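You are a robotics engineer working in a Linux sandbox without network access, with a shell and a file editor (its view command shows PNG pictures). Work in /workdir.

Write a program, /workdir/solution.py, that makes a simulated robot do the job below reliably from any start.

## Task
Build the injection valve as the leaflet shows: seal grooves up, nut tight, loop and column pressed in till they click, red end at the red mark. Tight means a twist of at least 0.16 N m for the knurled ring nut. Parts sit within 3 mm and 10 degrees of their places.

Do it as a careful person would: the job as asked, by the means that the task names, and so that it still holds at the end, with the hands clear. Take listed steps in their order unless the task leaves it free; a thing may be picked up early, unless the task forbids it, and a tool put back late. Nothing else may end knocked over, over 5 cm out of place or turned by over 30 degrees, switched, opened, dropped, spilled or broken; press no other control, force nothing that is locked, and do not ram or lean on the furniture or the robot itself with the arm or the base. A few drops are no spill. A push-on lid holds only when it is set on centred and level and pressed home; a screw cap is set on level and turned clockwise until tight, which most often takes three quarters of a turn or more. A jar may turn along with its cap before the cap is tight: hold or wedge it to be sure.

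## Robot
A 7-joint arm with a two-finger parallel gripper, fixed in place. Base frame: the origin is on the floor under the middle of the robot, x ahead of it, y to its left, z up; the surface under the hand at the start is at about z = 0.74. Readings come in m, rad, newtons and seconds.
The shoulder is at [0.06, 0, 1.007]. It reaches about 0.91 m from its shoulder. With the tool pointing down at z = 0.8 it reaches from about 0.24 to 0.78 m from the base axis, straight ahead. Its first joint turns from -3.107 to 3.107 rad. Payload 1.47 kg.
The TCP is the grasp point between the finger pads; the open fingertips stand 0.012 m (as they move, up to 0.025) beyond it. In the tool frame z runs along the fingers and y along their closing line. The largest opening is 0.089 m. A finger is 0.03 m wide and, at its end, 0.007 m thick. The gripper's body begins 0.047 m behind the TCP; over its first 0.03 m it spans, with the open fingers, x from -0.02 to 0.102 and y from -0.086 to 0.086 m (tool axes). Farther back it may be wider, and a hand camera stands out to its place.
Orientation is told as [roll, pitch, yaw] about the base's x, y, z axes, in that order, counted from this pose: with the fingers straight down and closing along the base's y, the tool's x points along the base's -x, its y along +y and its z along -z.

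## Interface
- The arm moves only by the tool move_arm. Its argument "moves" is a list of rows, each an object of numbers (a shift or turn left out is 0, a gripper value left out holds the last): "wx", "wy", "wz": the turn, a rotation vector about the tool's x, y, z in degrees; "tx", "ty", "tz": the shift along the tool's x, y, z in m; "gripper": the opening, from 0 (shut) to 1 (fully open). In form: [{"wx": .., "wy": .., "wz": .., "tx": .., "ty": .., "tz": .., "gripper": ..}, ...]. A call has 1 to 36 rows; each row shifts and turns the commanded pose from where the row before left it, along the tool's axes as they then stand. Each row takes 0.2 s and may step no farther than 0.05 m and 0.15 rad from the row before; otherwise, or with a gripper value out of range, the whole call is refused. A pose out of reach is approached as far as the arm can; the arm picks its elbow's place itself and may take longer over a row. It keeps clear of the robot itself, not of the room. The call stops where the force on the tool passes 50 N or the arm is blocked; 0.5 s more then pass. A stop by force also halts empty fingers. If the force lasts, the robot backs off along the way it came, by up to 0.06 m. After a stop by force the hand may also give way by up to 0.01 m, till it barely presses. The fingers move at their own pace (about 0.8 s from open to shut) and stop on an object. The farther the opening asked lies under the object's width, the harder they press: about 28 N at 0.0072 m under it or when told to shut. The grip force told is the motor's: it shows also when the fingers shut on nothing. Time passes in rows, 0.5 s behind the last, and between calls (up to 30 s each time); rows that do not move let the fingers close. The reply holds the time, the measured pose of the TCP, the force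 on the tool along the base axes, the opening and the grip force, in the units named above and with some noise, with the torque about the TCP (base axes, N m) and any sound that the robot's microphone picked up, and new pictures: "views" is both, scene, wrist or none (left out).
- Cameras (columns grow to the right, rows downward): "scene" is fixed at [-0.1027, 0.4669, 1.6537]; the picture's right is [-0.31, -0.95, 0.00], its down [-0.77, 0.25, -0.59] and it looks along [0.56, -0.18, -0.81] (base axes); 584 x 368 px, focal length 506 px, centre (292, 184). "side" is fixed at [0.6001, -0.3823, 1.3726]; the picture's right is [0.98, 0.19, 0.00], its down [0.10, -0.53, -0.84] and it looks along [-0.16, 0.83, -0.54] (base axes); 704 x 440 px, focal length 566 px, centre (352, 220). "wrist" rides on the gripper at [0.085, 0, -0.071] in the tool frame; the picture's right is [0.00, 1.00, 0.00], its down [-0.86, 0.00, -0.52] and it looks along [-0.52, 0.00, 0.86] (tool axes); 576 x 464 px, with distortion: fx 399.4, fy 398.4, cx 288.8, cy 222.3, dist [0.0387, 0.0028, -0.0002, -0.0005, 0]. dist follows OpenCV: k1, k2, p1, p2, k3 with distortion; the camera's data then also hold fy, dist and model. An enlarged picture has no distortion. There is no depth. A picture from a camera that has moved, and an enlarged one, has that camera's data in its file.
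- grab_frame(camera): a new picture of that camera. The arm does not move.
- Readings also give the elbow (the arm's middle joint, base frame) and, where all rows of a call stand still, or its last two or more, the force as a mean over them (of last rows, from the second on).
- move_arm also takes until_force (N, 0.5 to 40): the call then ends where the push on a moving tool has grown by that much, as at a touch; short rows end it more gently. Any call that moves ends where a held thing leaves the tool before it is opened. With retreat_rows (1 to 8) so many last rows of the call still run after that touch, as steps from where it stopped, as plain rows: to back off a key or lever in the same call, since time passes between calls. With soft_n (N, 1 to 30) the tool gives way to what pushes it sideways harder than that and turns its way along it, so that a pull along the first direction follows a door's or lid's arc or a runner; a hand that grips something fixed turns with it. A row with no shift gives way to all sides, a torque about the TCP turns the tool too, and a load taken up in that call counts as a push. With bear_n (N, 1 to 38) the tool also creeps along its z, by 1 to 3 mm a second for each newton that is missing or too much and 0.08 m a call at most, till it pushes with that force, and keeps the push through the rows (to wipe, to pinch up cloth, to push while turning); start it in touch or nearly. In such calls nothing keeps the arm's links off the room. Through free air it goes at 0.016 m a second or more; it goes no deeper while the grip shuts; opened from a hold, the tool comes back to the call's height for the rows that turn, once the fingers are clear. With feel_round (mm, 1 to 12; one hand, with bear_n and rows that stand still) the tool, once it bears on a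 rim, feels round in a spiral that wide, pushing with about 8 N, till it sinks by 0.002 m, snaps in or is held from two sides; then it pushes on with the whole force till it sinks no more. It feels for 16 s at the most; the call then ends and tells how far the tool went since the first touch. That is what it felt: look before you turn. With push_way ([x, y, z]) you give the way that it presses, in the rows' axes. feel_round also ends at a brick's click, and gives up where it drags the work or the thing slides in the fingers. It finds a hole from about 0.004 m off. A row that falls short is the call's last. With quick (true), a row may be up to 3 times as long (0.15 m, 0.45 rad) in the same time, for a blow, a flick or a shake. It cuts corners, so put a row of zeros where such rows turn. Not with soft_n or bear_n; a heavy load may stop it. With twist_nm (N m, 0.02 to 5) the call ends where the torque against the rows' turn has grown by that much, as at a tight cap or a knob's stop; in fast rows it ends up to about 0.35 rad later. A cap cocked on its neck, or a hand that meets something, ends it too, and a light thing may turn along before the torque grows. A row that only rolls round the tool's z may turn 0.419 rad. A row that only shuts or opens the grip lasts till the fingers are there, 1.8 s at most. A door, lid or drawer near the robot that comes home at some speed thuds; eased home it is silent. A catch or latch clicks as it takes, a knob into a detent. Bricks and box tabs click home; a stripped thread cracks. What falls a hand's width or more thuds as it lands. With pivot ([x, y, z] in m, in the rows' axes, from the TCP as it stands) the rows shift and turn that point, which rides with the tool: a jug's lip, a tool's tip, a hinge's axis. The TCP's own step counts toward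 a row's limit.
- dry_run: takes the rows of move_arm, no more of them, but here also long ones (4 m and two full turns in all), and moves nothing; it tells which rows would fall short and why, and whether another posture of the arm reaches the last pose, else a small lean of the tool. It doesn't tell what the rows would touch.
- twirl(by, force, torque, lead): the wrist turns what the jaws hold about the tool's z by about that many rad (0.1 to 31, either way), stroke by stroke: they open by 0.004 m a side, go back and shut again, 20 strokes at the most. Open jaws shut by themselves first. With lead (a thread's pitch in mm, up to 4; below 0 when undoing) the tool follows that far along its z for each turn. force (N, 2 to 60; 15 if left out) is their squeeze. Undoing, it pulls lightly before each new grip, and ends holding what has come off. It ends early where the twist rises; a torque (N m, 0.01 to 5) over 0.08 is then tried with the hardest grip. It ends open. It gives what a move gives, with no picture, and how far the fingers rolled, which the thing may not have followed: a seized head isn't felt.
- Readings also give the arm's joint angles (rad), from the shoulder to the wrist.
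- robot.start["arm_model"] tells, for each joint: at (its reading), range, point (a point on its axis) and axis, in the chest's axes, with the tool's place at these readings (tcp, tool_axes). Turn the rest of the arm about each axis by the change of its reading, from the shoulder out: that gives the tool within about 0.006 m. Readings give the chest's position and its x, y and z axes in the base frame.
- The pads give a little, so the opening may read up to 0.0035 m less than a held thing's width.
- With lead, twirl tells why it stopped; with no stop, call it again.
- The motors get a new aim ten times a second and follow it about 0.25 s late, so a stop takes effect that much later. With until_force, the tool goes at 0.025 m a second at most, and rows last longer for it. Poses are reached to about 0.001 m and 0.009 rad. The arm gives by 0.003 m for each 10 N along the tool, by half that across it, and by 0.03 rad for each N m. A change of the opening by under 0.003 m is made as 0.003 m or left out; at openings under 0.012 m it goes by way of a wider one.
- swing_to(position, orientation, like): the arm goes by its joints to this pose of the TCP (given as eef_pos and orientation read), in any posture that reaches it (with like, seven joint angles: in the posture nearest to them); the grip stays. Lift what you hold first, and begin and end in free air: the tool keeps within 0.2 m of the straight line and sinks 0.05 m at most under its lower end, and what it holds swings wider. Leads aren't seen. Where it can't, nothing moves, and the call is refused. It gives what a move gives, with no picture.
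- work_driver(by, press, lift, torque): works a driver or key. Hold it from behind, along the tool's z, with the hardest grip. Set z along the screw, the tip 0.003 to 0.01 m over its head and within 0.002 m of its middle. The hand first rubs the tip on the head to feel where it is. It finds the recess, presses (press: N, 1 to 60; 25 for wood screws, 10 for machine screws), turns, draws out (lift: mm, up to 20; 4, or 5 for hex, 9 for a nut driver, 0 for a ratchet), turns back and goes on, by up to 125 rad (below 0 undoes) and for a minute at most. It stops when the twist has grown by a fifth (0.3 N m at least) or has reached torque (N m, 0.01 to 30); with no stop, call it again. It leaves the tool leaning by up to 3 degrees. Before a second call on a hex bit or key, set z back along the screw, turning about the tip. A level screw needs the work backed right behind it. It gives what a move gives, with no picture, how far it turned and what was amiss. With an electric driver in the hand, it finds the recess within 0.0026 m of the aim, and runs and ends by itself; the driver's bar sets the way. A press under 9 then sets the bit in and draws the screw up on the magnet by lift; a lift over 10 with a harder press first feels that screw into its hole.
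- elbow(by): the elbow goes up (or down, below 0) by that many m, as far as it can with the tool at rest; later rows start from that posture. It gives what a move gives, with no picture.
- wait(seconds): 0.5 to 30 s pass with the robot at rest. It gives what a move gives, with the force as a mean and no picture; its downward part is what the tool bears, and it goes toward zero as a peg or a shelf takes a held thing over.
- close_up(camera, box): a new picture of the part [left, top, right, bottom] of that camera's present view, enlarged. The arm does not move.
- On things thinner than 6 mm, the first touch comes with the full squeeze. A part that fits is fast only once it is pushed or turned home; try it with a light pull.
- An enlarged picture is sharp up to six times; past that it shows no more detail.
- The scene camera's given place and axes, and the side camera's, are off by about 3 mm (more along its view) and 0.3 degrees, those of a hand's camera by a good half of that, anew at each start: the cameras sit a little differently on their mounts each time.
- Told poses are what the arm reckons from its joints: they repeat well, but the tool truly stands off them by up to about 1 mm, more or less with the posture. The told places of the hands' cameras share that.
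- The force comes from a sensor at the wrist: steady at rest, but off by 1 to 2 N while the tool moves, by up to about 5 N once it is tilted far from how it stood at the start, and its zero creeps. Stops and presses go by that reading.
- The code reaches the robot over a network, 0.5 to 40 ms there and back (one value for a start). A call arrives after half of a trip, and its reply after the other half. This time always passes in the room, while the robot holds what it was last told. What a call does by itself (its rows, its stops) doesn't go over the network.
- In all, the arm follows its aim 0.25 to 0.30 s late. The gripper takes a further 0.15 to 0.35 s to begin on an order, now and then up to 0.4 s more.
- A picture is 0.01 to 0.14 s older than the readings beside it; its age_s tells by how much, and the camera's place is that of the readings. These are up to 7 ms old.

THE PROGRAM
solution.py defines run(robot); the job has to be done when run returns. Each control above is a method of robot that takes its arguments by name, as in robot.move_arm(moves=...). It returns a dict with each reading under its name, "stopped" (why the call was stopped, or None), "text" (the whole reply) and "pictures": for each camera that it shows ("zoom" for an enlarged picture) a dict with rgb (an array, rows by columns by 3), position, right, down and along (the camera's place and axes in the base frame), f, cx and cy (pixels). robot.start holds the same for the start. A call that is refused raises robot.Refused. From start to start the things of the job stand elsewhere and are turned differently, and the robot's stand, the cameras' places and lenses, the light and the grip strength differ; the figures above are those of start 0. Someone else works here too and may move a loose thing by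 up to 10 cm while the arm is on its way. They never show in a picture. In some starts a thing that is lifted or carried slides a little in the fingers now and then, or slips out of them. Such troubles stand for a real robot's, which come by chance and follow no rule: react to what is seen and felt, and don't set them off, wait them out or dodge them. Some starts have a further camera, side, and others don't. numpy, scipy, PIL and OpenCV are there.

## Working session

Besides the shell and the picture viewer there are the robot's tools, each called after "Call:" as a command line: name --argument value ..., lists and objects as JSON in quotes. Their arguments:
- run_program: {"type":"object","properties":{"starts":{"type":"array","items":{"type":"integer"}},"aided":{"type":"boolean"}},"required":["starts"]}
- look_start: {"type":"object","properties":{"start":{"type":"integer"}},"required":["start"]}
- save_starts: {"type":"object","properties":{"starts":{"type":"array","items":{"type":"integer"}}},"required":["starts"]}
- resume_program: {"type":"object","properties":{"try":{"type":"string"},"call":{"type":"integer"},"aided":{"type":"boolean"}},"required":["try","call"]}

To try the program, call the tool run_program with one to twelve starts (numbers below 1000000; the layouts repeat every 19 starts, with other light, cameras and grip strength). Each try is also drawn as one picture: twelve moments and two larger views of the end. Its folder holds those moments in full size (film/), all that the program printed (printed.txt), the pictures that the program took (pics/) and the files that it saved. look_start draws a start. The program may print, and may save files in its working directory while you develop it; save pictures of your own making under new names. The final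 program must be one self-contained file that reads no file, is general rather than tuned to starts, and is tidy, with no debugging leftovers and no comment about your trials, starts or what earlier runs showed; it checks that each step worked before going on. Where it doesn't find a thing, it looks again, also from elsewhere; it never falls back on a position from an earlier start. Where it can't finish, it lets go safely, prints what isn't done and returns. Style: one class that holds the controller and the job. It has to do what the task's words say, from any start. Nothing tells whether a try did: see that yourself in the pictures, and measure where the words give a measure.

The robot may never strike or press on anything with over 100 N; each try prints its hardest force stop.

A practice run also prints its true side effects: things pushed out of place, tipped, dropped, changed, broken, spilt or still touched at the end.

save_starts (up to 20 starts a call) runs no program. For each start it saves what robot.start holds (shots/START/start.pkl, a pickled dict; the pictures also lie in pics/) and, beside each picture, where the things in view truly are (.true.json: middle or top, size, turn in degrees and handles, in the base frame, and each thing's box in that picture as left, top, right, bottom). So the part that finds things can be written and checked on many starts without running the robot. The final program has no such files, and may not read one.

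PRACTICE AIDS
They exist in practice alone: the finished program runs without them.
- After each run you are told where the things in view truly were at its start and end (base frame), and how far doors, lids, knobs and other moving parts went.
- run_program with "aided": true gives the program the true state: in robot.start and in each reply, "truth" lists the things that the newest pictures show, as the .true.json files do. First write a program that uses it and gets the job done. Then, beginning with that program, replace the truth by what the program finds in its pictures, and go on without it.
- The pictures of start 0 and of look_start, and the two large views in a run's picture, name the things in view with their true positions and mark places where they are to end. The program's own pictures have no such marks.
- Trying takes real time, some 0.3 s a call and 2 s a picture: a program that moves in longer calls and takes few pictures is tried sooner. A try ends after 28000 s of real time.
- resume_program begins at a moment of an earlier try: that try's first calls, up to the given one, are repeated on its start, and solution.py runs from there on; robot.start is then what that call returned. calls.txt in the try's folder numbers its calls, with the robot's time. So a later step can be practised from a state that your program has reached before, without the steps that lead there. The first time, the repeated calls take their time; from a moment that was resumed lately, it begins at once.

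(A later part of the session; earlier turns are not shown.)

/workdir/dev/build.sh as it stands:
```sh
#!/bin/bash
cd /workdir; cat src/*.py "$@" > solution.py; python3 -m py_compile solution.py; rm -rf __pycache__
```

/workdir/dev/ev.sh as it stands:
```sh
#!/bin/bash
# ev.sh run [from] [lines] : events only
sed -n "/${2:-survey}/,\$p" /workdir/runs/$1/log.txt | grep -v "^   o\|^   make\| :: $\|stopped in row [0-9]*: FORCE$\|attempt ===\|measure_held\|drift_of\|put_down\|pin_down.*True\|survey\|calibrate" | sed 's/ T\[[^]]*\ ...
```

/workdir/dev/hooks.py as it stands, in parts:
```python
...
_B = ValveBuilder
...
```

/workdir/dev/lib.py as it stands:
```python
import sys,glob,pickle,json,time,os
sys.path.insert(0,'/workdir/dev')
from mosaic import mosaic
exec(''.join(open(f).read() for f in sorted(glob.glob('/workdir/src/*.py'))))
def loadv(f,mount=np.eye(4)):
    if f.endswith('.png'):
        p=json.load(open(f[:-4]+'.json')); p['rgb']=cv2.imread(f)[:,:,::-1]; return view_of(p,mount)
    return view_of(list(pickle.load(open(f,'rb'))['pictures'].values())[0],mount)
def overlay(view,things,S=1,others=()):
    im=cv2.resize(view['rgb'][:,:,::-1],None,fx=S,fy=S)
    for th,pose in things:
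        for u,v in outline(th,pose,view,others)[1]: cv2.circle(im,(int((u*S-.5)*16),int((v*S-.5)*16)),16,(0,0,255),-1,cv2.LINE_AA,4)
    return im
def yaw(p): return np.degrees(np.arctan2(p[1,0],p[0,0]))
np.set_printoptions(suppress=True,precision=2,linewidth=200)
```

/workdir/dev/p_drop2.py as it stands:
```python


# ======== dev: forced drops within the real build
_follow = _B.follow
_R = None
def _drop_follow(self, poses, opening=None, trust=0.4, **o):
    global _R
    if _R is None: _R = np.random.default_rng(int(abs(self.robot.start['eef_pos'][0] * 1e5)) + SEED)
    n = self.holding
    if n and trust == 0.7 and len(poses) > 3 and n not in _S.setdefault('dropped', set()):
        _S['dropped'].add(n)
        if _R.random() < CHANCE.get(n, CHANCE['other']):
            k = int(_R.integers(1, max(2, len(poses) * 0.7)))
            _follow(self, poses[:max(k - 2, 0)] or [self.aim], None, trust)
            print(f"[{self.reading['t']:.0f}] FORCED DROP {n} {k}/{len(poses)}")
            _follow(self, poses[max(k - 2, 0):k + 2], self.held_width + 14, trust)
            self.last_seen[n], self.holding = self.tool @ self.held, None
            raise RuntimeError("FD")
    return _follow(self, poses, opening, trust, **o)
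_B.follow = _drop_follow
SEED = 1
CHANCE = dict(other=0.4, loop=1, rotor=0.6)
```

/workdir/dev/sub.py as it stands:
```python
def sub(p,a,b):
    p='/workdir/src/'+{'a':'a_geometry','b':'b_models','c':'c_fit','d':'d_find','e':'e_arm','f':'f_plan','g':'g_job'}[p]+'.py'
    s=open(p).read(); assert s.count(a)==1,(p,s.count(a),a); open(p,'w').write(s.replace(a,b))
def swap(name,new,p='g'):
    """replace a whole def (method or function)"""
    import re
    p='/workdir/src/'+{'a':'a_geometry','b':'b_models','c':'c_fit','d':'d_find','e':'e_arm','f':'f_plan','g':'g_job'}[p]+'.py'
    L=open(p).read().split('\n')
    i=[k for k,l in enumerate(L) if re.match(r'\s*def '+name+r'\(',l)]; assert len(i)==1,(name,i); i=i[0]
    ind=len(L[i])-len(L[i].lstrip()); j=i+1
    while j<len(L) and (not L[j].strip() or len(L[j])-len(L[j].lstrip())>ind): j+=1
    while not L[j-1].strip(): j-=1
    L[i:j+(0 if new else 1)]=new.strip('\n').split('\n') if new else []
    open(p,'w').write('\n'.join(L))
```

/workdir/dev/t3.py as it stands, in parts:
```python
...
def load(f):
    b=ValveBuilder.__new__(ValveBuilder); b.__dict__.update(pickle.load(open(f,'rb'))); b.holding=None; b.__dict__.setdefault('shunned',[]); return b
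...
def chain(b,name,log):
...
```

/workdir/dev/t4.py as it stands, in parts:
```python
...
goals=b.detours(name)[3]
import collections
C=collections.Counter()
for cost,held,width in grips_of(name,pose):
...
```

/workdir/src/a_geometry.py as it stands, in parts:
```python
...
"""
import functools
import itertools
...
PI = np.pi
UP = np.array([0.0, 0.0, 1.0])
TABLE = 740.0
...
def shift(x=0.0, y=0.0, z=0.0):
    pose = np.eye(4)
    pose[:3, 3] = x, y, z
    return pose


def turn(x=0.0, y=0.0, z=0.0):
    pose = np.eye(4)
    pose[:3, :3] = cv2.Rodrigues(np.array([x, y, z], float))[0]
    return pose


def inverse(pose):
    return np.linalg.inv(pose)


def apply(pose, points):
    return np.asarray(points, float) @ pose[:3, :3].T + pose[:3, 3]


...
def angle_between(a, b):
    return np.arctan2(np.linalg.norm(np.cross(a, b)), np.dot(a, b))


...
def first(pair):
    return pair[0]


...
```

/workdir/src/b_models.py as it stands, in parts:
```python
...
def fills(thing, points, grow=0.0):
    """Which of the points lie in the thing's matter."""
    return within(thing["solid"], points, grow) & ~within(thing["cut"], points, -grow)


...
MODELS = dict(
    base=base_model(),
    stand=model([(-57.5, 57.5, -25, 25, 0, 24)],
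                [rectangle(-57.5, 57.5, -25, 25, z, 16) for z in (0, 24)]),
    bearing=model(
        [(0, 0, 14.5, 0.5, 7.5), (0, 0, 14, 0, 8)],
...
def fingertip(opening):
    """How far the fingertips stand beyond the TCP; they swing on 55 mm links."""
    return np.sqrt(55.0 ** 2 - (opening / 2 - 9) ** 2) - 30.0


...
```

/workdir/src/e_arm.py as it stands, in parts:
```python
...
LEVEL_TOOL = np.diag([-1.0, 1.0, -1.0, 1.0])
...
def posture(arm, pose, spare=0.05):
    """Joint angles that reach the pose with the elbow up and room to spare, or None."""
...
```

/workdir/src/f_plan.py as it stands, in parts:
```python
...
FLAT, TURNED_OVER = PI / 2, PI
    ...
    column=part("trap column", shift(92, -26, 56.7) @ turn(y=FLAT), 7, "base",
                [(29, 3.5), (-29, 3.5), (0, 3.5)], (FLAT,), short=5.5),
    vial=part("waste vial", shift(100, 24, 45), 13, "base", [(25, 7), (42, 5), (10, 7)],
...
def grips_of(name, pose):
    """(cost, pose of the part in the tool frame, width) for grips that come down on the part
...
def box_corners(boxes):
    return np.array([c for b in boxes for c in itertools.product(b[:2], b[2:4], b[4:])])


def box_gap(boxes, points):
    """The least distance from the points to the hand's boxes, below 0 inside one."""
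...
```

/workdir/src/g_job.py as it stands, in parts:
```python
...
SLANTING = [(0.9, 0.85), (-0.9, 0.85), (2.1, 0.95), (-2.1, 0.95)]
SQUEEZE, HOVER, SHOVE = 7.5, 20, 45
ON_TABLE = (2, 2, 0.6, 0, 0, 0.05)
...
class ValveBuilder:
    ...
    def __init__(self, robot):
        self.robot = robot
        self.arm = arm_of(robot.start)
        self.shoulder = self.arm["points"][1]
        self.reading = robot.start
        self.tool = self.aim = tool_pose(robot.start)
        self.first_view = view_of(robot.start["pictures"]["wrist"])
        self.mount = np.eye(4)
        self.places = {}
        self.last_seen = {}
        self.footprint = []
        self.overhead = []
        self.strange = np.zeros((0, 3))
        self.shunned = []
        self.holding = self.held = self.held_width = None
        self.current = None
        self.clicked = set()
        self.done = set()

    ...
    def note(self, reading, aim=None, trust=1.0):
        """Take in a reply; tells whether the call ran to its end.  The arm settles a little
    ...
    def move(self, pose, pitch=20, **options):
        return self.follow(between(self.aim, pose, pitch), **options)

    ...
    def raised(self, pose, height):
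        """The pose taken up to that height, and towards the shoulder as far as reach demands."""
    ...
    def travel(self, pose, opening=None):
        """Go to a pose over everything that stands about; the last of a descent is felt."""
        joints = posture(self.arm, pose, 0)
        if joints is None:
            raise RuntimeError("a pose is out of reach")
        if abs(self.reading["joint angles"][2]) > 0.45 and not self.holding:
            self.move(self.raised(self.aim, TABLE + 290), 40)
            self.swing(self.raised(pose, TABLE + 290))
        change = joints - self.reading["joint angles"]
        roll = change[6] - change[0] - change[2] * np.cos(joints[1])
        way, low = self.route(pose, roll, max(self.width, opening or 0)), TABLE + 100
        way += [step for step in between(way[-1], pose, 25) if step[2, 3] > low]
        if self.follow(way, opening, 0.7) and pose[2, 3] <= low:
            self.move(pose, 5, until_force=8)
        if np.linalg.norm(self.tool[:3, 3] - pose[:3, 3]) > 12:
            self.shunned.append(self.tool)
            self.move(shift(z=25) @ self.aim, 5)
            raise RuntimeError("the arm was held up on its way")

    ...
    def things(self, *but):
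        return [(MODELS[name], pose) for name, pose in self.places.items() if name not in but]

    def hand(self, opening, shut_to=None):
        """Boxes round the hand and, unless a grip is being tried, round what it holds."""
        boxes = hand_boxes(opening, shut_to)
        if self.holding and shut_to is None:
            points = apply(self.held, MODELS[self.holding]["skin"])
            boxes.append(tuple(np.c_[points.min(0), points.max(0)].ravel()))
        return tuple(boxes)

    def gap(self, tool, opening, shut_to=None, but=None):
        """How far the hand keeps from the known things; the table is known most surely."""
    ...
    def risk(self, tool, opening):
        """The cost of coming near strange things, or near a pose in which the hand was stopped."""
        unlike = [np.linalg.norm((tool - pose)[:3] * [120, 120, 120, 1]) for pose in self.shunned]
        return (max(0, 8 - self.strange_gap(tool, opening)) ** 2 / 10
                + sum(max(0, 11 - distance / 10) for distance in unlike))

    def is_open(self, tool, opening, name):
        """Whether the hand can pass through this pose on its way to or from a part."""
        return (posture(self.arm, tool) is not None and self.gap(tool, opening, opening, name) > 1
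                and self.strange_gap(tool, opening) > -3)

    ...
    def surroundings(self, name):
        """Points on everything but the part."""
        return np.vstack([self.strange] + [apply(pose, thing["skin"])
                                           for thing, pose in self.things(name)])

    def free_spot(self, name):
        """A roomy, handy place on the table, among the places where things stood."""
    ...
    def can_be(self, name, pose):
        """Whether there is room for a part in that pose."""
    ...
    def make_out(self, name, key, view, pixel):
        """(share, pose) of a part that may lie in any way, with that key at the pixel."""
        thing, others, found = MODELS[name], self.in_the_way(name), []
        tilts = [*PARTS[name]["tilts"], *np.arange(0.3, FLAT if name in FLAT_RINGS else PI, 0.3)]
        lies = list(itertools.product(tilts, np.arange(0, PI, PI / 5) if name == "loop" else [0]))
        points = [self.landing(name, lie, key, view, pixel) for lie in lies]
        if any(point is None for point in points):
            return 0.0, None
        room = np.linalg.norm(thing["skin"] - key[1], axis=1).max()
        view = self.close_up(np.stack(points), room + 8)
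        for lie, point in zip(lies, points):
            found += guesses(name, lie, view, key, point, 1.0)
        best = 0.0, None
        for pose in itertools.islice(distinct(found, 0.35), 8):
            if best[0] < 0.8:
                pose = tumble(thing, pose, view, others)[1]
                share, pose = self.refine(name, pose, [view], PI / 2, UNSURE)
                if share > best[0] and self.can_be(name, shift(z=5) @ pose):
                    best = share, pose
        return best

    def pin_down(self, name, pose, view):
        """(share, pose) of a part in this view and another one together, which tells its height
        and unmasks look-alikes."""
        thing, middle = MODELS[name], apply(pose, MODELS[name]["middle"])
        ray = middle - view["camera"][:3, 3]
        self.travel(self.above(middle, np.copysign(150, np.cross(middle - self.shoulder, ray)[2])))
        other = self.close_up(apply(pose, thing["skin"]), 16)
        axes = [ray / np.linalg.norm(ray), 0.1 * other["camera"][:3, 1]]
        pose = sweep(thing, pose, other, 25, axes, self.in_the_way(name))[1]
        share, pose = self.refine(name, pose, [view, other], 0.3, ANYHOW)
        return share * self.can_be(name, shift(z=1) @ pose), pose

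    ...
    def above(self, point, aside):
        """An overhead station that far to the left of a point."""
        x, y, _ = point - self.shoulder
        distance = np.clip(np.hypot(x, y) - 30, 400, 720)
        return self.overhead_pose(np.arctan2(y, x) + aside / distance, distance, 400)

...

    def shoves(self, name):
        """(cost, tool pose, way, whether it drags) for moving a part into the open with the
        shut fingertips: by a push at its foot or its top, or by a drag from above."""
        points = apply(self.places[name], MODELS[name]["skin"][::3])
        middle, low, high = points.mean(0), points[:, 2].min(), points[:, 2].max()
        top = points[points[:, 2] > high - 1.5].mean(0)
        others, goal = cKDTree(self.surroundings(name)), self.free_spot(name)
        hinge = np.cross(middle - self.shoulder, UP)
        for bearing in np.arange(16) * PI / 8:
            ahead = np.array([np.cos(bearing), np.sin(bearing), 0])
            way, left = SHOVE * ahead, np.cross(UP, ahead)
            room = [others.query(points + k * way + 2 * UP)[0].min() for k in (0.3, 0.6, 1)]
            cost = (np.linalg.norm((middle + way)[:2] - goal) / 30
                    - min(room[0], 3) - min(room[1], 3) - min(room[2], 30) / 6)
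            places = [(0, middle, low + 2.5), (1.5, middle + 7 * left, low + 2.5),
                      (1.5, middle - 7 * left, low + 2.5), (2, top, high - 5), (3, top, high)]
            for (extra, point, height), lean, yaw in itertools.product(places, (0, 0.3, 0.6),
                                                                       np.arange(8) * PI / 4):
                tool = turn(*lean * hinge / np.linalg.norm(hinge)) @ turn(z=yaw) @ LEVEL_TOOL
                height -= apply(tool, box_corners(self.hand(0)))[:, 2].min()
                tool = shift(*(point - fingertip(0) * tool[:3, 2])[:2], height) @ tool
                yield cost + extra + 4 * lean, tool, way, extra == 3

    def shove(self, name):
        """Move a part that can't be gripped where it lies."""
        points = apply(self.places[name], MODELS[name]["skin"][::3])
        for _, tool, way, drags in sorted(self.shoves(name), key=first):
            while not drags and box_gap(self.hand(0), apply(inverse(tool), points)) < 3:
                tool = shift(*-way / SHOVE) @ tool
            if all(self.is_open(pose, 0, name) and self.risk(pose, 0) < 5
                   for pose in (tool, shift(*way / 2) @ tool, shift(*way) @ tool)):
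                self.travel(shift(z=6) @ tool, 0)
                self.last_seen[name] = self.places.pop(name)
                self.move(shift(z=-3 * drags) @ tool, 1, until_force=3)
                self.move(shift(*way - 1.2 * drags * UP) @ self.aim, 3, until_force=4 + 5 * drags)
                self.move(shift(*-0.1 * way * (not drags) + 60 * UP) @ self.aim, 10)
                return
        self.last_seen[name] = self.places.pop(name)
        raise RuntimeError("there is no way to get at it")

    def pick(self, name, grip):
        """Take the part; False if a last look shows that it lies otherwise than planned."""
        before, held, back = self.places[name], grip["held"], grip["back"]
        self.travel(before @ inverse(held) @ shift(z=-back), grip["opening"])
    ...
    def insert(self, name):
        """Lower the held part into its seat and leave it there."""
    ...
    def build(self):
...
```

View /tmp/m.png

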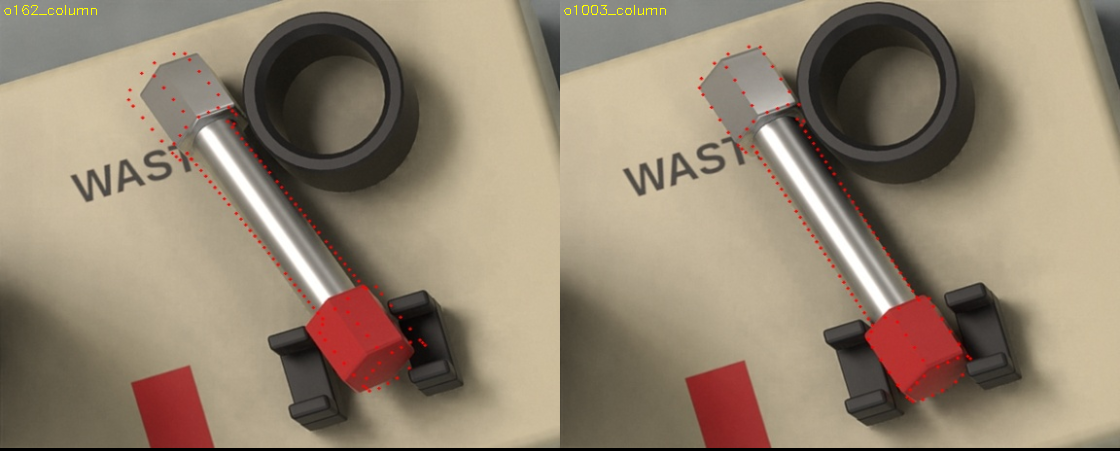

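```bash
cd /workdir && cat > /tmp/e10.py <<'EOF'
import sys; sys.path.insert(0,'/workdir/dev')
from sub import *
sub('g','''        if abs(self.reading["joint angles"][2]) > 0.45 and not self.holding:
            self.move(self.raised(self.aim, TABLE + 290), 40)
''','''        change = joints - self.reading["joint angles"]
        if (abs(change[2]) > (0.9 if self.holding else 0.45) or abs(change[4]) > 1.3
                or angle_between(self.tool[:3, 2], pose[:3, 2]) > 0.95):
            self.move(self.raised(self.aim, TABLE + 290), 25)
''')
sub('g','''        """Go to a pose over everything that stands about; the last of a descent is felt."""''',
'''        """Go to a pose over everything that stands about; the last of a descent is felt.
        Great changes of posture are made by the joints, high up."""''')
sub('f','''[(29, 3.5), (-29, 3.5), (0, 3.5)], (FLAT,), short=5.5)''','''[(place, 3.5) for place in (29, -29, 0, 9, -9)], (FLAT,), short=5.5)''')
EOF
python3 /tmp/e10.py && dev/build.sh && cat > /tmp/t10.py <<'EOF'
import sys; sys.path.insert(0,'/workdir/dev')
from t3 import *
fs=sorted(glob.glob('runs/031_start5/state_*'),key=os.path.getmtime)
print([f.split('_')[-1] for f in fs])
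b=load([f for f in fs if int(f.split('_')[-1][:-4])>=539][0])
def P(p,y,t): return shift(*p)@turn(z=np.radians(y))@turn(y=np.radians(t))
import re
s=pickle.load(open(fs[-2],'rb')); print(s['last_seen']['column'].round(2))
b.places['column']=s['last_seen']['column']
t=time.time(); log=[]; chain(b,'column',log); print(log,time.time()-t)
EOF
python3 /tmp/t10.py
```

```text
['38.pkl', '74.pkl', '101.pkl', '127.pkl', '152.pkl', '166.pkl', '202.pkl', '226.pkl', '240.pkl', '382.pkl', '395.pkl', '521.pkl', '540.pkl', '898.pkl', '1280.pkl', '1666.pkl', '2054.pkl', '2438.pkl', '2825.pkl', '2827.pkl']
[[ -0.88   0.02   0.47 489.96]
 [  0.47   0.04   0.88 377.64]
 [  0.     1.    -0.04 792.46]
 [  0.     0.     0.     1.  ]]
['NONE'] 22.52380132675171
```

```bash
cd /workdir && cat >> /tmp/t10.py <<'EOF'
pose=b.places['column']; print((inverse(b.places['base'])@pose).round(2))
res=[]
for cost,held,width in grips_of('column',pose):
    tool=pose@inverse(held)
    g=b.gap(tool,width+5,width,'column')
    res.append((round(g,1),round(cost,1),width.round(1),tl(tool),inverse(held)[:3,3].round(0),posture(b.arm,tool,0.2) is not None if g>-1 else None))
res.sort(key=lambda r:-r[0])
print(len(res))
for r in res[:12]: print(r)
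EOF
sed -i 's/^t=time.time(); log.*$//' /tmp/t10.py; python3 /tmp/t10.py | tail -18
```

```text
 [  0.     0.     0.     1.  ]]
[[-0.96 -0.01 -0.29 83.8 ]
 [-0.29  0.04  0.96  2.45]
 [ 0.    1.   -0.04 52.13]
 [ 0.    0.    0.    1.  ]]
2986
(np.float64(-0.1), np.float64(11.7), np.float64(9.9), -58, array([-4., 12.,  8.]), False)
(np.float64(-0.1), np.float64(11.7), np.float64(9.9), -58, array([ 4., 12.,  8.]), False)
(np.float64(-0.5), np.float64(11.6), np.float64(9.8), -64, array([  0.,  21., -23.]), True)
(np.float64(-0.5), np.float64(11.6), np.float64(9.8), -64, array([ 0., 22.,  3.]), False)
(-0.6, np.float64(9.6), np.float64(9.8), -40, array([  0.,  25., -13.]), True)
(-0.6, np.float64(9.6), np.float64(9.8), 40, array([  0.,  25., -13.]), True)
(-0.6, np.float64(11.1), np.float64(9.9), -31, array([ 8., 23., -8.]), True)
(-0.6, np.float64(11.1), np.float64(9.9), 31, array([ 8., 23., -8.]), True)
(-0.6, np.float64(11.3), np.float64(9.9), -31, array([ 9., 24., -7.]), True)
(-0.6, np.float64(11.3), np.float64(9.9), 31, array([ 9., 24., -7.]), True)
(-0.8, np.float64(12.0), np.float64(9.9), -37, array([  9.,  24., -10.]), True)
(-0.8, np.float64(12.0), np.float64(9.9), 37, array([  9.,  24., -10.]), True)
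```

```bash
cd /workdir && cat > /tmp/e11.py <<'EOF'
import sys; sys.path.insert(0,'/workdir/dev')
from sub import *
swap('can_be','''
    def overlap(self, name, pose):
        """The share of a part that would be sunk in the table or in other things in that pose."""
        thing = MODELS[name]
        core = thing["middle"] + 0.85 * (thing["skin"] - thing["middle"])
        core = apply(pose, core[fills(thing, core)])
        sunk = core[:, 2] < TABLE - 3
        for other, place in self.things(name):
            sunk |= fills(other, apply(inverse(place), core), -0.5)
        return sunk.mean()
''')
sub('g','self.can_be(name, shift(z=5) @ pose)','self.overlap(name, shift(z=5) @ pose) < 0.08')
sub('g','share * self.can_be(name, shift(z=1) @ pose), pose','share * (self.overlap(name, shift(z=1) @ pose) < 0.08), pose')
swap('shoves','''
    def shoves(self, name):
        """(cost, tool pose, way, kind) for moving a part into the open with the shut fingertips:
        by a push at its foot or its top, or by a drag from above.  New ways come first."""
        pose, goal, others = self.places[name], self.free_spot(name), self.surroundings(name)
        points = apply(pose, MODELS[name]["skin"][::3])
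        middle, low, high = points.mean(0), points[:, 2].min(), points[:, 2].max()
        top = points[points[:, 2] > high - 1.5].mean(0)
        others = cKDTree(others[others[:, 2] > low + 3])
        hinge = np.cross(middle - self.shoulder, UP)
        for bearing, length in itertools.product(np.arange(16) * PI / 8, (45, 18)):
            ahead = np.array([np.cos(bearing), np.sin(bearing), 0])
            way, left = length * ahead, np.cross(UP, ahead)
            cost = (np.linalg.norm((middle + way)[:2] - goal) / 30 - length / 20
                    - min(others.query(points + way)[0].min(), 30) / 6
                    + sum(40 * self.overlap(name, shift(*k * ahead + UP) @ pose) for k in (6, 14)))
            places = [(0, "foot", middle, low + 2.5), (1.5, "foot", middle + 7 * left, low + 2.5),
                      (1.5, "foot", middle - 7 * left, low + 2.5), (2, "top", top, high - 5),
                      (4, "drag", top, high)]
            for (extra, kind, point, height), lean, yaw in itertools.product(
                    places, (0, 0.3, 0.6), bearing + np.arange(4) * PI / 2):
                extra += sum(2 + 3 * (before @ ahead > 0.6) for before in self.shoved[name, kind])
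                tool = turn(*lean * hinge / np.linalg.norm(hinge)) @ turn(z=yaw) @ LEVEL_TOOL
                height -= apply(tool, box_corners(self.hand(0)))[:, 2].min()
                tool = shift(*(point - fingertip(0) * tool[:3, 2])[:2], height) @ tool
                yield cost + extra + 4 * lean, tool, way, kind
''')
swap('shove','''
    def shove(self, name):
        """Move a part that can't be gripped where it lies."""
        points = apply(self.places[name], MODELS[name]["skin"][::3])
        for _, tool, way, kind in sorted(self.shoves(name), key=first):
            ahead, drags = way / np.linalg.norm(way), kind == "drag"
            while not drags and box_gap(self.hand(0), apply(inverse(tool), points)) < 3:
                tool = shift(*-ahead) @ tool
            if all(self.is_open(pose, 0, name) and self.risk(pose, 0) < 5
                   for pose in (tool, shift(*way / 2) @ tool, shift(*way) @ tool)):
                self.shoved[name, kind].append(ahead)
                self.travel(shift(z=8) @ tool, 0)
                self.last_seen[name] = self.places.pop(name)
                self.move(shift(z=-6 * drags) @ tool, 1, until_force=3)
                self.move(shift(*way - 1.2 * drags * UP) @ self.aim, 3, until_force=6 + 4 * drags)
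                self.move(shift(*-4 * ahead * (not drags) + 60 * UP) @ self.aim, 10)
                return
        self.last_seen[name] = self.places.pop(name)
        raise RuntimeError("there is no way to get at it")
''')
sub('g','SQUEEZE, HOVER, SHOVE = 7.5, 20, 45','SQUEEZE, HOVER = 7.5, 20')
sub('g','''        self.shunned = []
''','''        self.shunned = []
        self.shoved = collections.defaultdict(list)
''')
sub('a','import functools','import collections\nimport functools')
EOF
python3 /tmp/e11.py && dev/build.sh && grep -n "^[0-9]*.*move_arm\|t *=\| s" runs/031_start5/calls.txt | head -0; awk 'NR<3' runs/031_start5/calls.txt | cut -c1-150; grep -n " 54[01]\.\| 539\." runs/031_start5/calls.txt | cut -c1-100
```

```text
1 3.3 s swing_to
2 3.3 s grab_frame
298:298 540.0 s move_arm
299:299 541.8 s move_arm
```

```bash
cd /workdir && ls dev shots | head -70 | tr '\n' ' '; cat > dev/p_resume.py <<'EOF'


# ======== dev: resume from a pickled state
_init = _B.__init__
def _resume_init(self, robot):
    import collections
    class _R0: pass
    r0 = _R0(); r0.start = _pickle.load(open(f'/workdir/shots/{R_START}/start.pkl', 'rb'))
    _init(self, r0)
    self.__dict__.update(_pickle.load(open(R_STATE, 'rb')))
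    self.robot, self.overhead = robot, []
    self.note(robot.move_arm(moves=[{}]))
_B.__init__ = _resume_init
_B.survey = _B.calibrate = lambda self: None
EOF
cat > dev/rs.sh <<'EOF'
#!/bin/bash
# rs.sh run t : build a resuming solution, print the call number
cd /workdir; s=${1##*start}
printf "R_START=$s\nR_STATE='/workdir/runs/$1/state_$2.pkl'\n$3\n" > /tmp/rs_cfg.py
dev/build.sh dev/hooks.py dev/p_resume.py /tmp/rs_cfg.py
python3 - <<PY
import pickle
t=pickle.load(open('runs/$1/state_$2.pkl','rb'))['reading']['t']
print([l.split()[0] for l in open('runs/$1/calls.txt') if abs(float(l.split()[1])-t)<0.11])
PY
EOF
chmod +x dev/rs.sh; dev/rs.sh 031_start5 540
```

```text
dev: base.py build.sh dims.py ev.sh hooks.py kin.py lg.sh lib.py mosaic.py p_drag.py p_drop.py p_drop1.py p_drop2.py p_loop.py p_nut.py step.py step2.py sub.py t1.py t2.py t3.py t4.py t5.py t6.py tri.py vis.py  shots: 0 1 10 11 12 13 14 15 16 17 18 19 2 20 21 22 23 24 25 26 27 28 29 3 30 31 32 33 34 35 36 37 4 5 6 7 8 9 ['298']
```

Call:
resume_program --try "031_start5" --call 298 --aided true

```text
start 5: the program ran to its end; ended at 678 s after 80 calls; force stops 0; side effects: none; picture: runs/032_start5/film.png
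truly, at the start (base frame, m): thrust bearing middle [0.571, 0.24, 0.744], turned 80.0 degrees; rotor shaft middle [0.523, 0.517, 0.759], turned 149.0 degrees; rotor seal middle [0.18, 0.376, 0.744], turned -40.0 degrees; stator ring middle [0.3, 0.437, 0.753], turned 164.0 degrees; stator middle [0.655, 0.247, 0.751], turned -108.0 degrees; waste vial middle [0.627, 0.428, 0.764], turned -54.0 degrees; knurled ring nut middle [0.499, 0.13, 0.765], turned 133.0 degrees; sample loop middle [0.438, 0.569, 0.788], turned -63.0 degrees; trap column middle [0.57, 0.428, 0.747], turned 135.0 degrees
truly, at the end (base frame, m): thrust bearing middle [0.428, 0.435, 0.817], turned 94.0 degrees; rotor shaft middle [0.428, 0.435, 0.818], turned 135.0 degrees; rotor seal middle [0.428, 0.435, 0.835], turned -45.0 degrees; stator ring middle [0.428, 0.435, 0.826], turned 135.0 degrees; stator middle [0.428, 0.435, 0.85], turned -45.0 degrees; waste vial middle [0.516, 0.381, 0.809], turned -41.0 degrees; knurled ring nut middle [0.428, 0.435, 0.827], turned 169.0 degrees; sample loop middle [0.428, 0.435, 0.885], turned -46.0 degrees; trap column middle [0.475, 0.351, 0.797], turned -45.0 degrees; valve parts stand middle [0.426, 0.591, 0.752], turned -63.0 degrees; valve leaflet middle [0.715, 0.559, 0.873], turned -52.0 degrees
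The valve is built.
```

```bash
cd /workdir && dev/ev.sh 032_start5 "pin_down" 22; dev/rs.sh 031_start11 147; for s in 0 7 14; do dev/ev.sh 031_start$s "FORCED DROP loop" 12 | grep -v "w0.0"; done
```

```text
[549] pin_down column 0.58 ERR[ 0.7 0.2 -0.4] true y64.0 t120
[549 cpu2] search column [490.7 378.2 795.6] y156.5 t87.5 up-0.0 ERR[ 0.7 0.2 -0.4] true y64.0 t120
[549 cpu17] grip column DETOUR [490.7 204.5 747.5] y-179.2 t90.0 tilt -31>-27
[609] pin_down column 0.84 ERR[0.2 1.5 3.2] true y-40.0 t120
[609] search column [488.2 208.5 750.2] y49.8 t89.8 up0.0 ERR[0.2 1.5 3.2] true y-40.0 t120
[609] grip column direct tilt -16>-16
[632] inspect column [ 0.37 -0.03 0.01] ERR[1.8 0. 0. ] true y-45.0 t127
[643] F[-1.4 0.1 21.3] w0.0 tool [475.9 351.8 826.2] y-45.0 t1.0 :: heard: snap
[648] inspect column [ 0.08 -0.39 0. ] ERR[ 0.6 0.7 -0.4] true y-45.0 t130
[648] press_home {'loop', 'column'} F[-0.1 -0.4 0.1] w44.8 tool [476.1 352.1 866.4] y-45.1 t0.2
[648 cpu1] grip vial direct tilt 8>8
[674] inspect vial [ 0.91 -0.29 0. ] ERR[1.5 0.7 0. ] true y-41.0 t0
[674] inspect loop lost
[677] inspect loop [0.23 0.06 0.01] ERR[ 1. 0.3 -0.2] true y-46.0 t0
[677] inspect column [ 0.34 -0.42 0.01] ERR[ 0.2 0.8 -0.4] true y-45.0 t130
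[677] inspect vial [ 0.56 -0.02 0. ] ERR[1. 0.7 0.3] true y-41.0 t0
The valve is built.
['120']
[503] FORCED DROP loop 8/13
[504] F[ 0. -0.2 0. ] w48.0 part [-11.8 43.9 146.7] y6.6 t0.1 :: heard: thud
install loop: FD
[514] pin_down loop 0.75 ERR[ 0.5 -1.4 -0.4] true y-25.0 t91
[514 cpu4] search loop [468.2 573.6 744.6] y-24.4 t90.0 up0.0 ERR[ 0.5 -1.4 -0.4] true y-25.0 t91
[514] grip loop DETOUR [470. 232.8 745. ] y-37.5 t90.0 tilt -0>0
[551] pin_down loop 0.69 ERR[-0.4 -1.5 -0.6] true y-84.0 t91
[551] search loop [470.2 232.8 744.4] y-83.9 t90.0 up0.0 ERR[-0.4 -1.5 -0.6] true y-84.0 t91
[551] grip loop direct tilt 48>-42
[586] inspect loop [0.83 0.62 0.02] ERR[ 0.5 -0.6 -0.9] true y134.0 t0
[606] inspect loop [ 0.33 -0.05 0.02] ERR[ 0.3 -0.9 -0.5] true y134.0 t0
[356] FORCED DROP loop 6/12
[357] F[ 0. 0.2 -0.4] w48.0 part [-46. 59. 146.3] y10.5 t0.3 :: heard: thud
install loop: FD
[366] pin_down loop 0.79 ERR[-0.5 -0.9 0.2] true y57.0 t91
[366 cpu3] search loop [370.3 665.5 769.2] y-122.7 t90.0 up0.0 ERR[-0.5 -0.9 0.2] true y57.0 t91
[366] grip loop NONE
[382] shove loop [339.1 677. 854.2] y179.1 t17.2
[395] pin_down loop 0.82 ERR[-1.1 -1.2 -0.2] true y91.0 t91
[397] pin_down loop 0.83 ERR[-1.2 -1.2 -0. ] true y91.0 t91
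[397 cpu3] search loop [360.5 657.5 769. ] y-88.8 t90.0 up0.0 ERR[-1.2 -1.2 -0. ] true y91.0 t91
[397 cpu2] grip loop direct tilt -48>42
[432] inspect loop [0.72 0.97 0.02] ERR[ 0.5 -0.4 -0.4] true y-46.0 t0
[356] FORCED DROP loop 4/16
install loop: FD
[365] pin_down loop 0.65 ERR[ 0. -0.1 -0.4] true y-66.0 t126
[365 cpu3] search loop [486. 678.5 779.7] y-66.4 t54.1 up-0.6 ERR[ 0. -0.1 -0.4] true y-66.0 t126
[365] grip loop DETOUR [211.5 455.8 745. ] y4.5 t90.0 tilt 16>-20
[406] pin_down loop 0.65 ERR[-0.1 -0.1 -0.7] true y5.0 t91
[411] pin_down loop 0.19 ERR[ 442.5 -160.1 32.7] true y5.0 t91
[411 cpu4] search loop [211.2 456.5 744.3] y5.1 t90.0 up-0.0 ERR[-0.1 -0.1 -0.7] true y5.0 t91
[411] grip loop direct tilt 48>-42
[440] inspect loop [1.17 1.56 0.02] ERR[-0. -0.2 -0. ] true y135.0 t0
[459] inspect loop [0.35 0.2 0.01] ERR[ 0.5 0.5 -0.4] true y134.0 t0
```

Call:
resume_program --try "031_start11" --call 120 --aided true

```text
start 11: the program ran to its end; ended at 661 s after 268 calls; force stops 0; side effects: none; picture: runs/033_start11/film.png
truly, at the start (base frame, m): thrust bearing middle [0.451, 0.272, 0.744], turned 88.0 degrees; rotor shaft middle [0.725, 0.309, 0.759], turned 16.0 degrees; rotor seal middle [0.372, 0.049, 0.744], turned 25.0 degrees; stator ring middle [0.357, 0.179, 0.753], turned 11.0 degrees; stator middle [0.547, 0.055, 0.751], turned -45.0 degrees; waste vial middle [0.538, 0.388, 0.764], turned -63.0 degrees; knurled ring nut middle [0.74, 0.053, 0.765], turned 31.0 degrees; sample loop middle [0.386, 0.248, 0.788], turned -3.0 degrees; trap column middle [0.606, 0.292, 0.747], turned 82.0 degrees; valve parts stand middle [0.362, 0.25, 0.752], turned -3.0 degrees
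truly, at the end (base frame, m): thrust bearing middle [0.495, 0.16, 0.817], turned 116.0 degrees; rotor shaft middle [0.495, 0.16, 0.818], turned 179.0 degrees; rotor seal middle [0.495, 0.16, 0.835], turned 0.0 degrees; stator ring middle [0.495, 0.16, 0.826], turned -1.0 degrees; stator middle [0.494, 0.16, 0.85], turned 0.0 degrees; waste vial middle [0.595, 0.185, 0.809], turned -76.0 degrees; knurled ring nut middle [0.495, 0.16, 0.827], turned 69.0 degrees; sample loop middle [0.494, 0.16, 0.885], turned -1.0 degrees; trap column middle [0.587, 0.134, 0.797], turned 0.0 degrees; valve parts stand middle [0.362, 0.25, 0.752], turned -3.0 degrees; valve leaflet middle [0.534, 0.544, 0.873], turned -5.0 degrees; blue fraction tube middle [0.866, 0.237, 0.789], turned 0.0 degrees; blue sorbent cartridge middle [0.866, 0.193, 0.777], turned 0.0 degrees; yellow stopcock middle [0.866, 0.145, 0.775], turned 0.0 degrees
truly, parts that move: centrifuge speed dial turns from 0 (shut) to 140 (open) degrees: 0 at the start, 0 to 0 on the way, 0 at the end
install column: it slipped out of the fingers | The valve is built.
```

```bash
cd /workdir && sed -i 's/^SEED = 1/SEED = 2/; s/^CHANCE = .*/CHANCE = dict(other=0.5, loop=0.7)/' dev/p_drop2.py && dev/build.sh dev/hooks.py dev/p_drop2.py
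```

```text
(no output)
```

Call:
run_program --starts '[1,2,3,4,6,8]' --aided true

```text
start 1: the program ran to its end; ended at 903 s after 526 calls; force stops 0; side effects: none; picture: runs/034_start1/film.png
truly, at the start (base frame, m): thrust bearing middle [0.609, 0.049, 0.744], turned -115.0 degrees; rotor shaft middle [0.642, 0.1, 0.759], turned -6.0 degrees; rotor seal middle [0.537, 0.407, 0.744], turned 117.0 degrees; stator ring middle [0.7, 0.175, 0.753], turned 130.0 degrees; stator middle [0.776, 0.045, 0.751], turned -46.0 degrees; waste vial middle [0.689, 0.101, 0.764], turned 83.0 degrees; knurled ring nut middle [0.362, 0.104, 0.765], turned 93.0 degrees; sample loop middle [0.673, 0.267, 0.788], turned -88.0 degrees; trap column middle [0.397, 0.235, 0.747], turned 179.0 degrees
truly, at the end (base frame, m): thrust bearing middle [0.56, 0.305, 0.817], turned -86.0 degrees; rotor shaft middle [0.56, 0.305, 0.818], turned -90.0 degrees; rotor seal middle [0.56, 0.305, 0.835], turned 90.0 degrees; stator ring middle [0.56, 0.305, 0.826], turned 90.0 degrees; stator middle [0.56, 0.305, 0.85], turned -89.0 degrees; waste vial middle [0.584, 0.206, 0.809], turned 78.0 degrees; knurled ring nut middle [0.56, 0.305, 0.827], turned 110.0 degrees; sample loop middle [0.56, 0.305, 0.885], turned 90.0 degrees; trap column middle [0.534, 0.213, 0.797], turned -89.0 degrees; valve parts stand middle [0.672, 0.292, 0.752], turned -88.0 degrees; blue fraction tube middle [0.637, -0.066, 0.789], turned -90.0 degrees; blue sorbent cartridge middle [0.593, -0.066, 0.777], turned -90.0 degrees; yellow stopcock middle [0.544, -0.066, 0.775], turned -90.0 degrees; red fraction tube middle [0.637, -0.11, 0.789], turned -90.0 degrees; yellow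 sorbent cartridge middle [0.593, -0.11, 0.777], turned -90.0 degrees; vacuum gauge middle [0.681, -0.11, 0.788], turned -90.0 degrees
install stator: FD | install loop: FD | install vial: FD | The valve is built.

start 2: the program ran to its end; ended at 692 s after 401 calls; force stops 0; side effects: none; picture: runs/034_start2/film.png
truly, at the start (base frame, m): thrust bearing middle [0.231, 0.64, 0.744], turned -162.0 degrees; rotor shaft middle [0.426, 0.743, 0.759], turned 109.0 degrees; rotor seal middle [0.177, 0.616, 0.744], turned -78.0 degrees; stator ring middle [0.267, 0.416, 0.753], turned 38.0 degrees; stator middle [0.511, 0.56, 0.751], turned 24.0 degrees; waste vial middle [0.426, 0.554, 0.764], turned -154.0 degrees; knurled ring nut middle [0.473, 0.296, 0.765], turned -42.0 degrees; sample loop middle [0.345, 0.646, 0.788], turned -35.0 degrees; trap column middle [0.571, 0.461, 0.747], turned 72.0 degrees
truly, at the end (base frame, m): thrust bearing middle [0.322, 0.54, 0.817], turned -162.0 degrees; rotor shaft middle [0.322, 0.54, 0.818], turned 134.0 degrees; rotor seal middle [0.322, 0.541, 0.835], turned -46.0 degrees; stator ring middle [0.322, 0.541, 0.826], turned -45.0 degrees; stator middle [0.322, 0.541, 0.85], turned -45.0 degrees; waste vial middle [0.41, 0.488, 0.809], turned -172.0 degrees; knurled ring nut middle [0.322, 0.541, 0.827], turned 8.0 degrees; sample loop middle [0.322, 0.541, 0.885], turned 134.0 degrees; trap column middle [0.369, 0.457, 0.797], turned -45.0 degrees; valve parts stand middle [0.324, 0.66, 0.752], turned -35.0 degrees
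install rotor: FD | install stator: FD | install loop: FD | install column: FD | install vial: FD | The valve is built.

start 3: the program ran to its end; ended at 699 s after 404 calls; force stops 0; side effects: none; picture: runs/034_start3/film.png
truly, at the start (base frame, m): thrust bearing middle [0.643, 0.132, 0.744], turned 65.0 degrees; rotor shaft middle [0.712, 0.099, 0.759], turned 25.0 degrees; rotor seal middle [0.457, 0.271, 0.744], turned -125.0 degrees; stator ring middle [0.742, 0.298, 0.753], turned 89.0 degrees; stator middle [0.425, 0.164, 0.751], turned 19.0 degrees; waste vial middle [0.563, 0.012, 0.764], turned 9.0 degrees; knurled ring nut middle [0.462, 0.021, 0.765], turned 100.0 degrees; sample loop middle [0.674, 0.275, 0.788], turned -80.0 degrees; trap column middle [0.645, 0.022, 0.747], turned 169.0 degrees; valve parts stand middle [0.67, 0.3, 0.752], turned -80.0 degrees
truly, at the end (base frame, m): thrust bearing middle [0.56, 0.205, 0.817], turned 79.0 degrees; rotor shaft middle [0.56, 0.205, 0.818], turned 89.0 degrees; rotor seal middle [0.56, 0.205, 0.835], turned -91.0 degrees; stator ring middle [0.56, 0.205, 0.826], turned 89.0 degrees; stator middle [0.56, 0.205, 0.85], turned 90.0 degrees; waste vial middle [0.584, 0.105, 0.809], turned 15.0 degrees; knurled ring nut middle [0.56, 0.205, 0.827], turned 136.0 degrees; sample loop middle [0.56, 0.205, 0.885], turned -91.0 degrees; trap column middle [0.534, 0.113, 0.797], turned -90.0 degrees; valve parts stand middle [0.67, 0.299, 0.752], turned -80.0 degrees; valve leaflet middle [0.89, 0.166, 0.873], turned -91.0 degrees
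install rotor: it slipped out of the fingers | install seal: FD | install ring: FD | install ring: it slipped out of the fingers | install loop: FD | install column: it slipped out of the fingers | install vial: FD | The valve is built.

start 4: the program ran to its end; ended at 742 s after 425 calls; force stops 0; side effects: none; picture: runs/034_start4/film.png
truly, at the start (base frame, m): thrust bearing middle [0.66, 0.522, 0.744], turned 125.0 degrees; rotor shaft middle [0.276, 0.514, 0.759], turned -124.0 degrees; rotor seal middle [0.334, 0.549, 0.744], turned -129.0 degrees; stator ring middle [0.517, 0.705, 0.753], turned 80.0 degrees; stator middle [0.31, 0.44, 0.751], turned 61.0 degrees; waste vial middle [0.461, 0.338, 0.764], turned -151.0 degrees; knurled ring nut middle [0.429, 0.194, 0.765], turned -156.0 degrees; sample loop middle [0.448, 0.594, 0.788], turned -58.0 degrees; trap column middle [0.602, 0.309, 0.747], turned -107.0 degrees; valve parts stand middle [0.435, 0.615, 0.752], turned -58.0 degrees
truly, at the end (base frame, m): thrust bearing middle [0.463, 0.47, 0.817], turned 124.0 degrees; rotor shaft middle [0.463, 0.47, 0.818], turned -45.0 degrees; rotor seal middle [0.463, 0.47, 0.835], turned 135.0 degrees; stator ring middle [0.463, 0.47, 0.826], turned 135.0 degrees; stator middle [0.463, 0.47, 0.85], turned 134.0 degrees; waste vial middle [0.551, 0.416, 0.809], turned -146.0 degrees; knurled ring nut middle [0.463, 0.47, 0.827], turned -136.0 degrees; sample loop middle [0.463, 0.47, 0.885], turned -47.0 degrees; trap column middle [0.51, 0.387, 0.797], turned -45.0 degrees; valve parts stand middle [0.435, 0.615, 0.752], turned -58.0 degrees
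install rotor: FD | install seal: FD | install ring: FD | install loop: FD | install column: FD | The valve is built.

start 6: the program ran to its end; ended at 594 s after 324 calls; force stops 0; side effects: none; picture: runs/034_start6/film.png
truly, at the start (base frame, m): thrust bearing middle [0.322, 0.591, 0.744], turned -34.0 degrees; rotor shaft middle [0.465, 0.737, 0.759], turned 18.0 degrees; rotor seal middle [0.29, 0.456, 0.744], turned 145.0 degrees; stator ring middle [0.429, 0.269, 0.753], turned 54.0 degrees; stator middle [0.256, 0.397, 0.751], turned 55.0 degrees; waste vial middle [0.563, 0.461, 0.764], turned 23.0 degrees; knurled ring nut middle [0.387, 0.204, 0.765], turned 139.0 degrees; sample loop middle [0.445, 0.584, 0.788], turned -39.0 degrees; trap column middle [0.544, 0.294, 0.747], turned 58.0 degrees
truly, at the end (base frame, m): thrust bearing middle [0.393, 0.471, 0.817], turned -51.0 degrees; rotor shaft middle [0.393, 0.47, 0.818], turned -45.0 degrees; rotor seal middle [0.393, 0.471, 0.835], turned 135.0 degrees; stator ring middle [0.392, 0.47, 0.826], turned 135.0 degrees; stator middle [0.393, 0.47, 0.85], turned 135.0 degrees; waste vial middle [0.48, 0.417, 0.809], turned 29.0 degrees; knurled ring nut middle [0.393, 0.47, 0.827], turned 159.0 degrees; sample loop middle [0.393, 0.47, 0.885], turned -46.0 degrees; trap column middle [0.439, 0.387, 0.797], turned -45.0 degrees; valve parts stand middle [0.426, 0.6, 0.752], turned -39.0 degrees; valve leaflet middle [0.729, 0.613, 0.873], turned -60.0 degrees
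install bearing: FD | install stator: FD | install loop: FD | install column: it slipped out of the fingers | The valve is built.

start 8: the program ran to its end; ended at 1279 s after 705 calls; force stops 0; side effects: none; picture: runs/034_start8/film.png
truly, at the start (base frame, m): thrust bearing middle [0.688, 0.056, 0.744], turned -109.0 degrees; rotor shaft middle [0.59, 0.01, 0.759], turned 18.0 degrees; rotor seal middle [0.603, 0.317, 0.744], turned -166.0 degrees; stator ring middle [0.42, 0.24, 0.753], turned -139.0 degrees; stator middle [0.645, 0.216, 0.751], turned -101.0 degrees; waste vial middle [0.455, 0.039, 0.764], turned -64.0 degrees; knurled ring nut middle [0.446, -0.078, 0.765], turned -21.0 degrees; sample loop middle [0.741, 0.259, 0.788], turned -69.0 degrees; trap column middle [0.723, -0.006, 0.747], turned -147.0 degrees; valve parts stand middle [0.732, 0.282, 0.752], turned -69.0 degrees
truly, at the end (base frame, m): thrust bearing middle [0.56, 0.205, 0.817], turned -73.0 degrees; rotor shaft middle [0.56, 0.205, 0.818], turned 89.0 degrees; rotor seal middle [0.56, 0.205, 0.835], turned -91.0 degrees; stator ring middle [0.56, 0.205, 0.826], turned -90.0 degrees; stator middle [0.56, 0.205, 0.85], turned -90.0 degrees; waste vial middle [0.585, 0.105, 0.809], turned -70.0 degrees; knurled ring nut middle [0.56, 0.205, 0.826], turned 19.0 degrees; sample loop middle [0.56, 0.205, 0.885], turned -90.0 degrees; trap column middle [0.534, 0.113, 0.797], turned -90.0 degrees; valve parts stand middle [0.732, 0.282, 0.752], turned -69.0 degrees; valve leaflet middle [0.928, 0.12, 0.873], turned -82.0 degrees
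install bearing: FD | install rotor: it slipped out of the fingers | install rotor: it slipped out of the fingers | install rotor: it was not found | install rotor: it slipped out of the fingers | install rotor: it could not be brought into a fit position | install seal: FD | install stator: FD | The valve is built.
```

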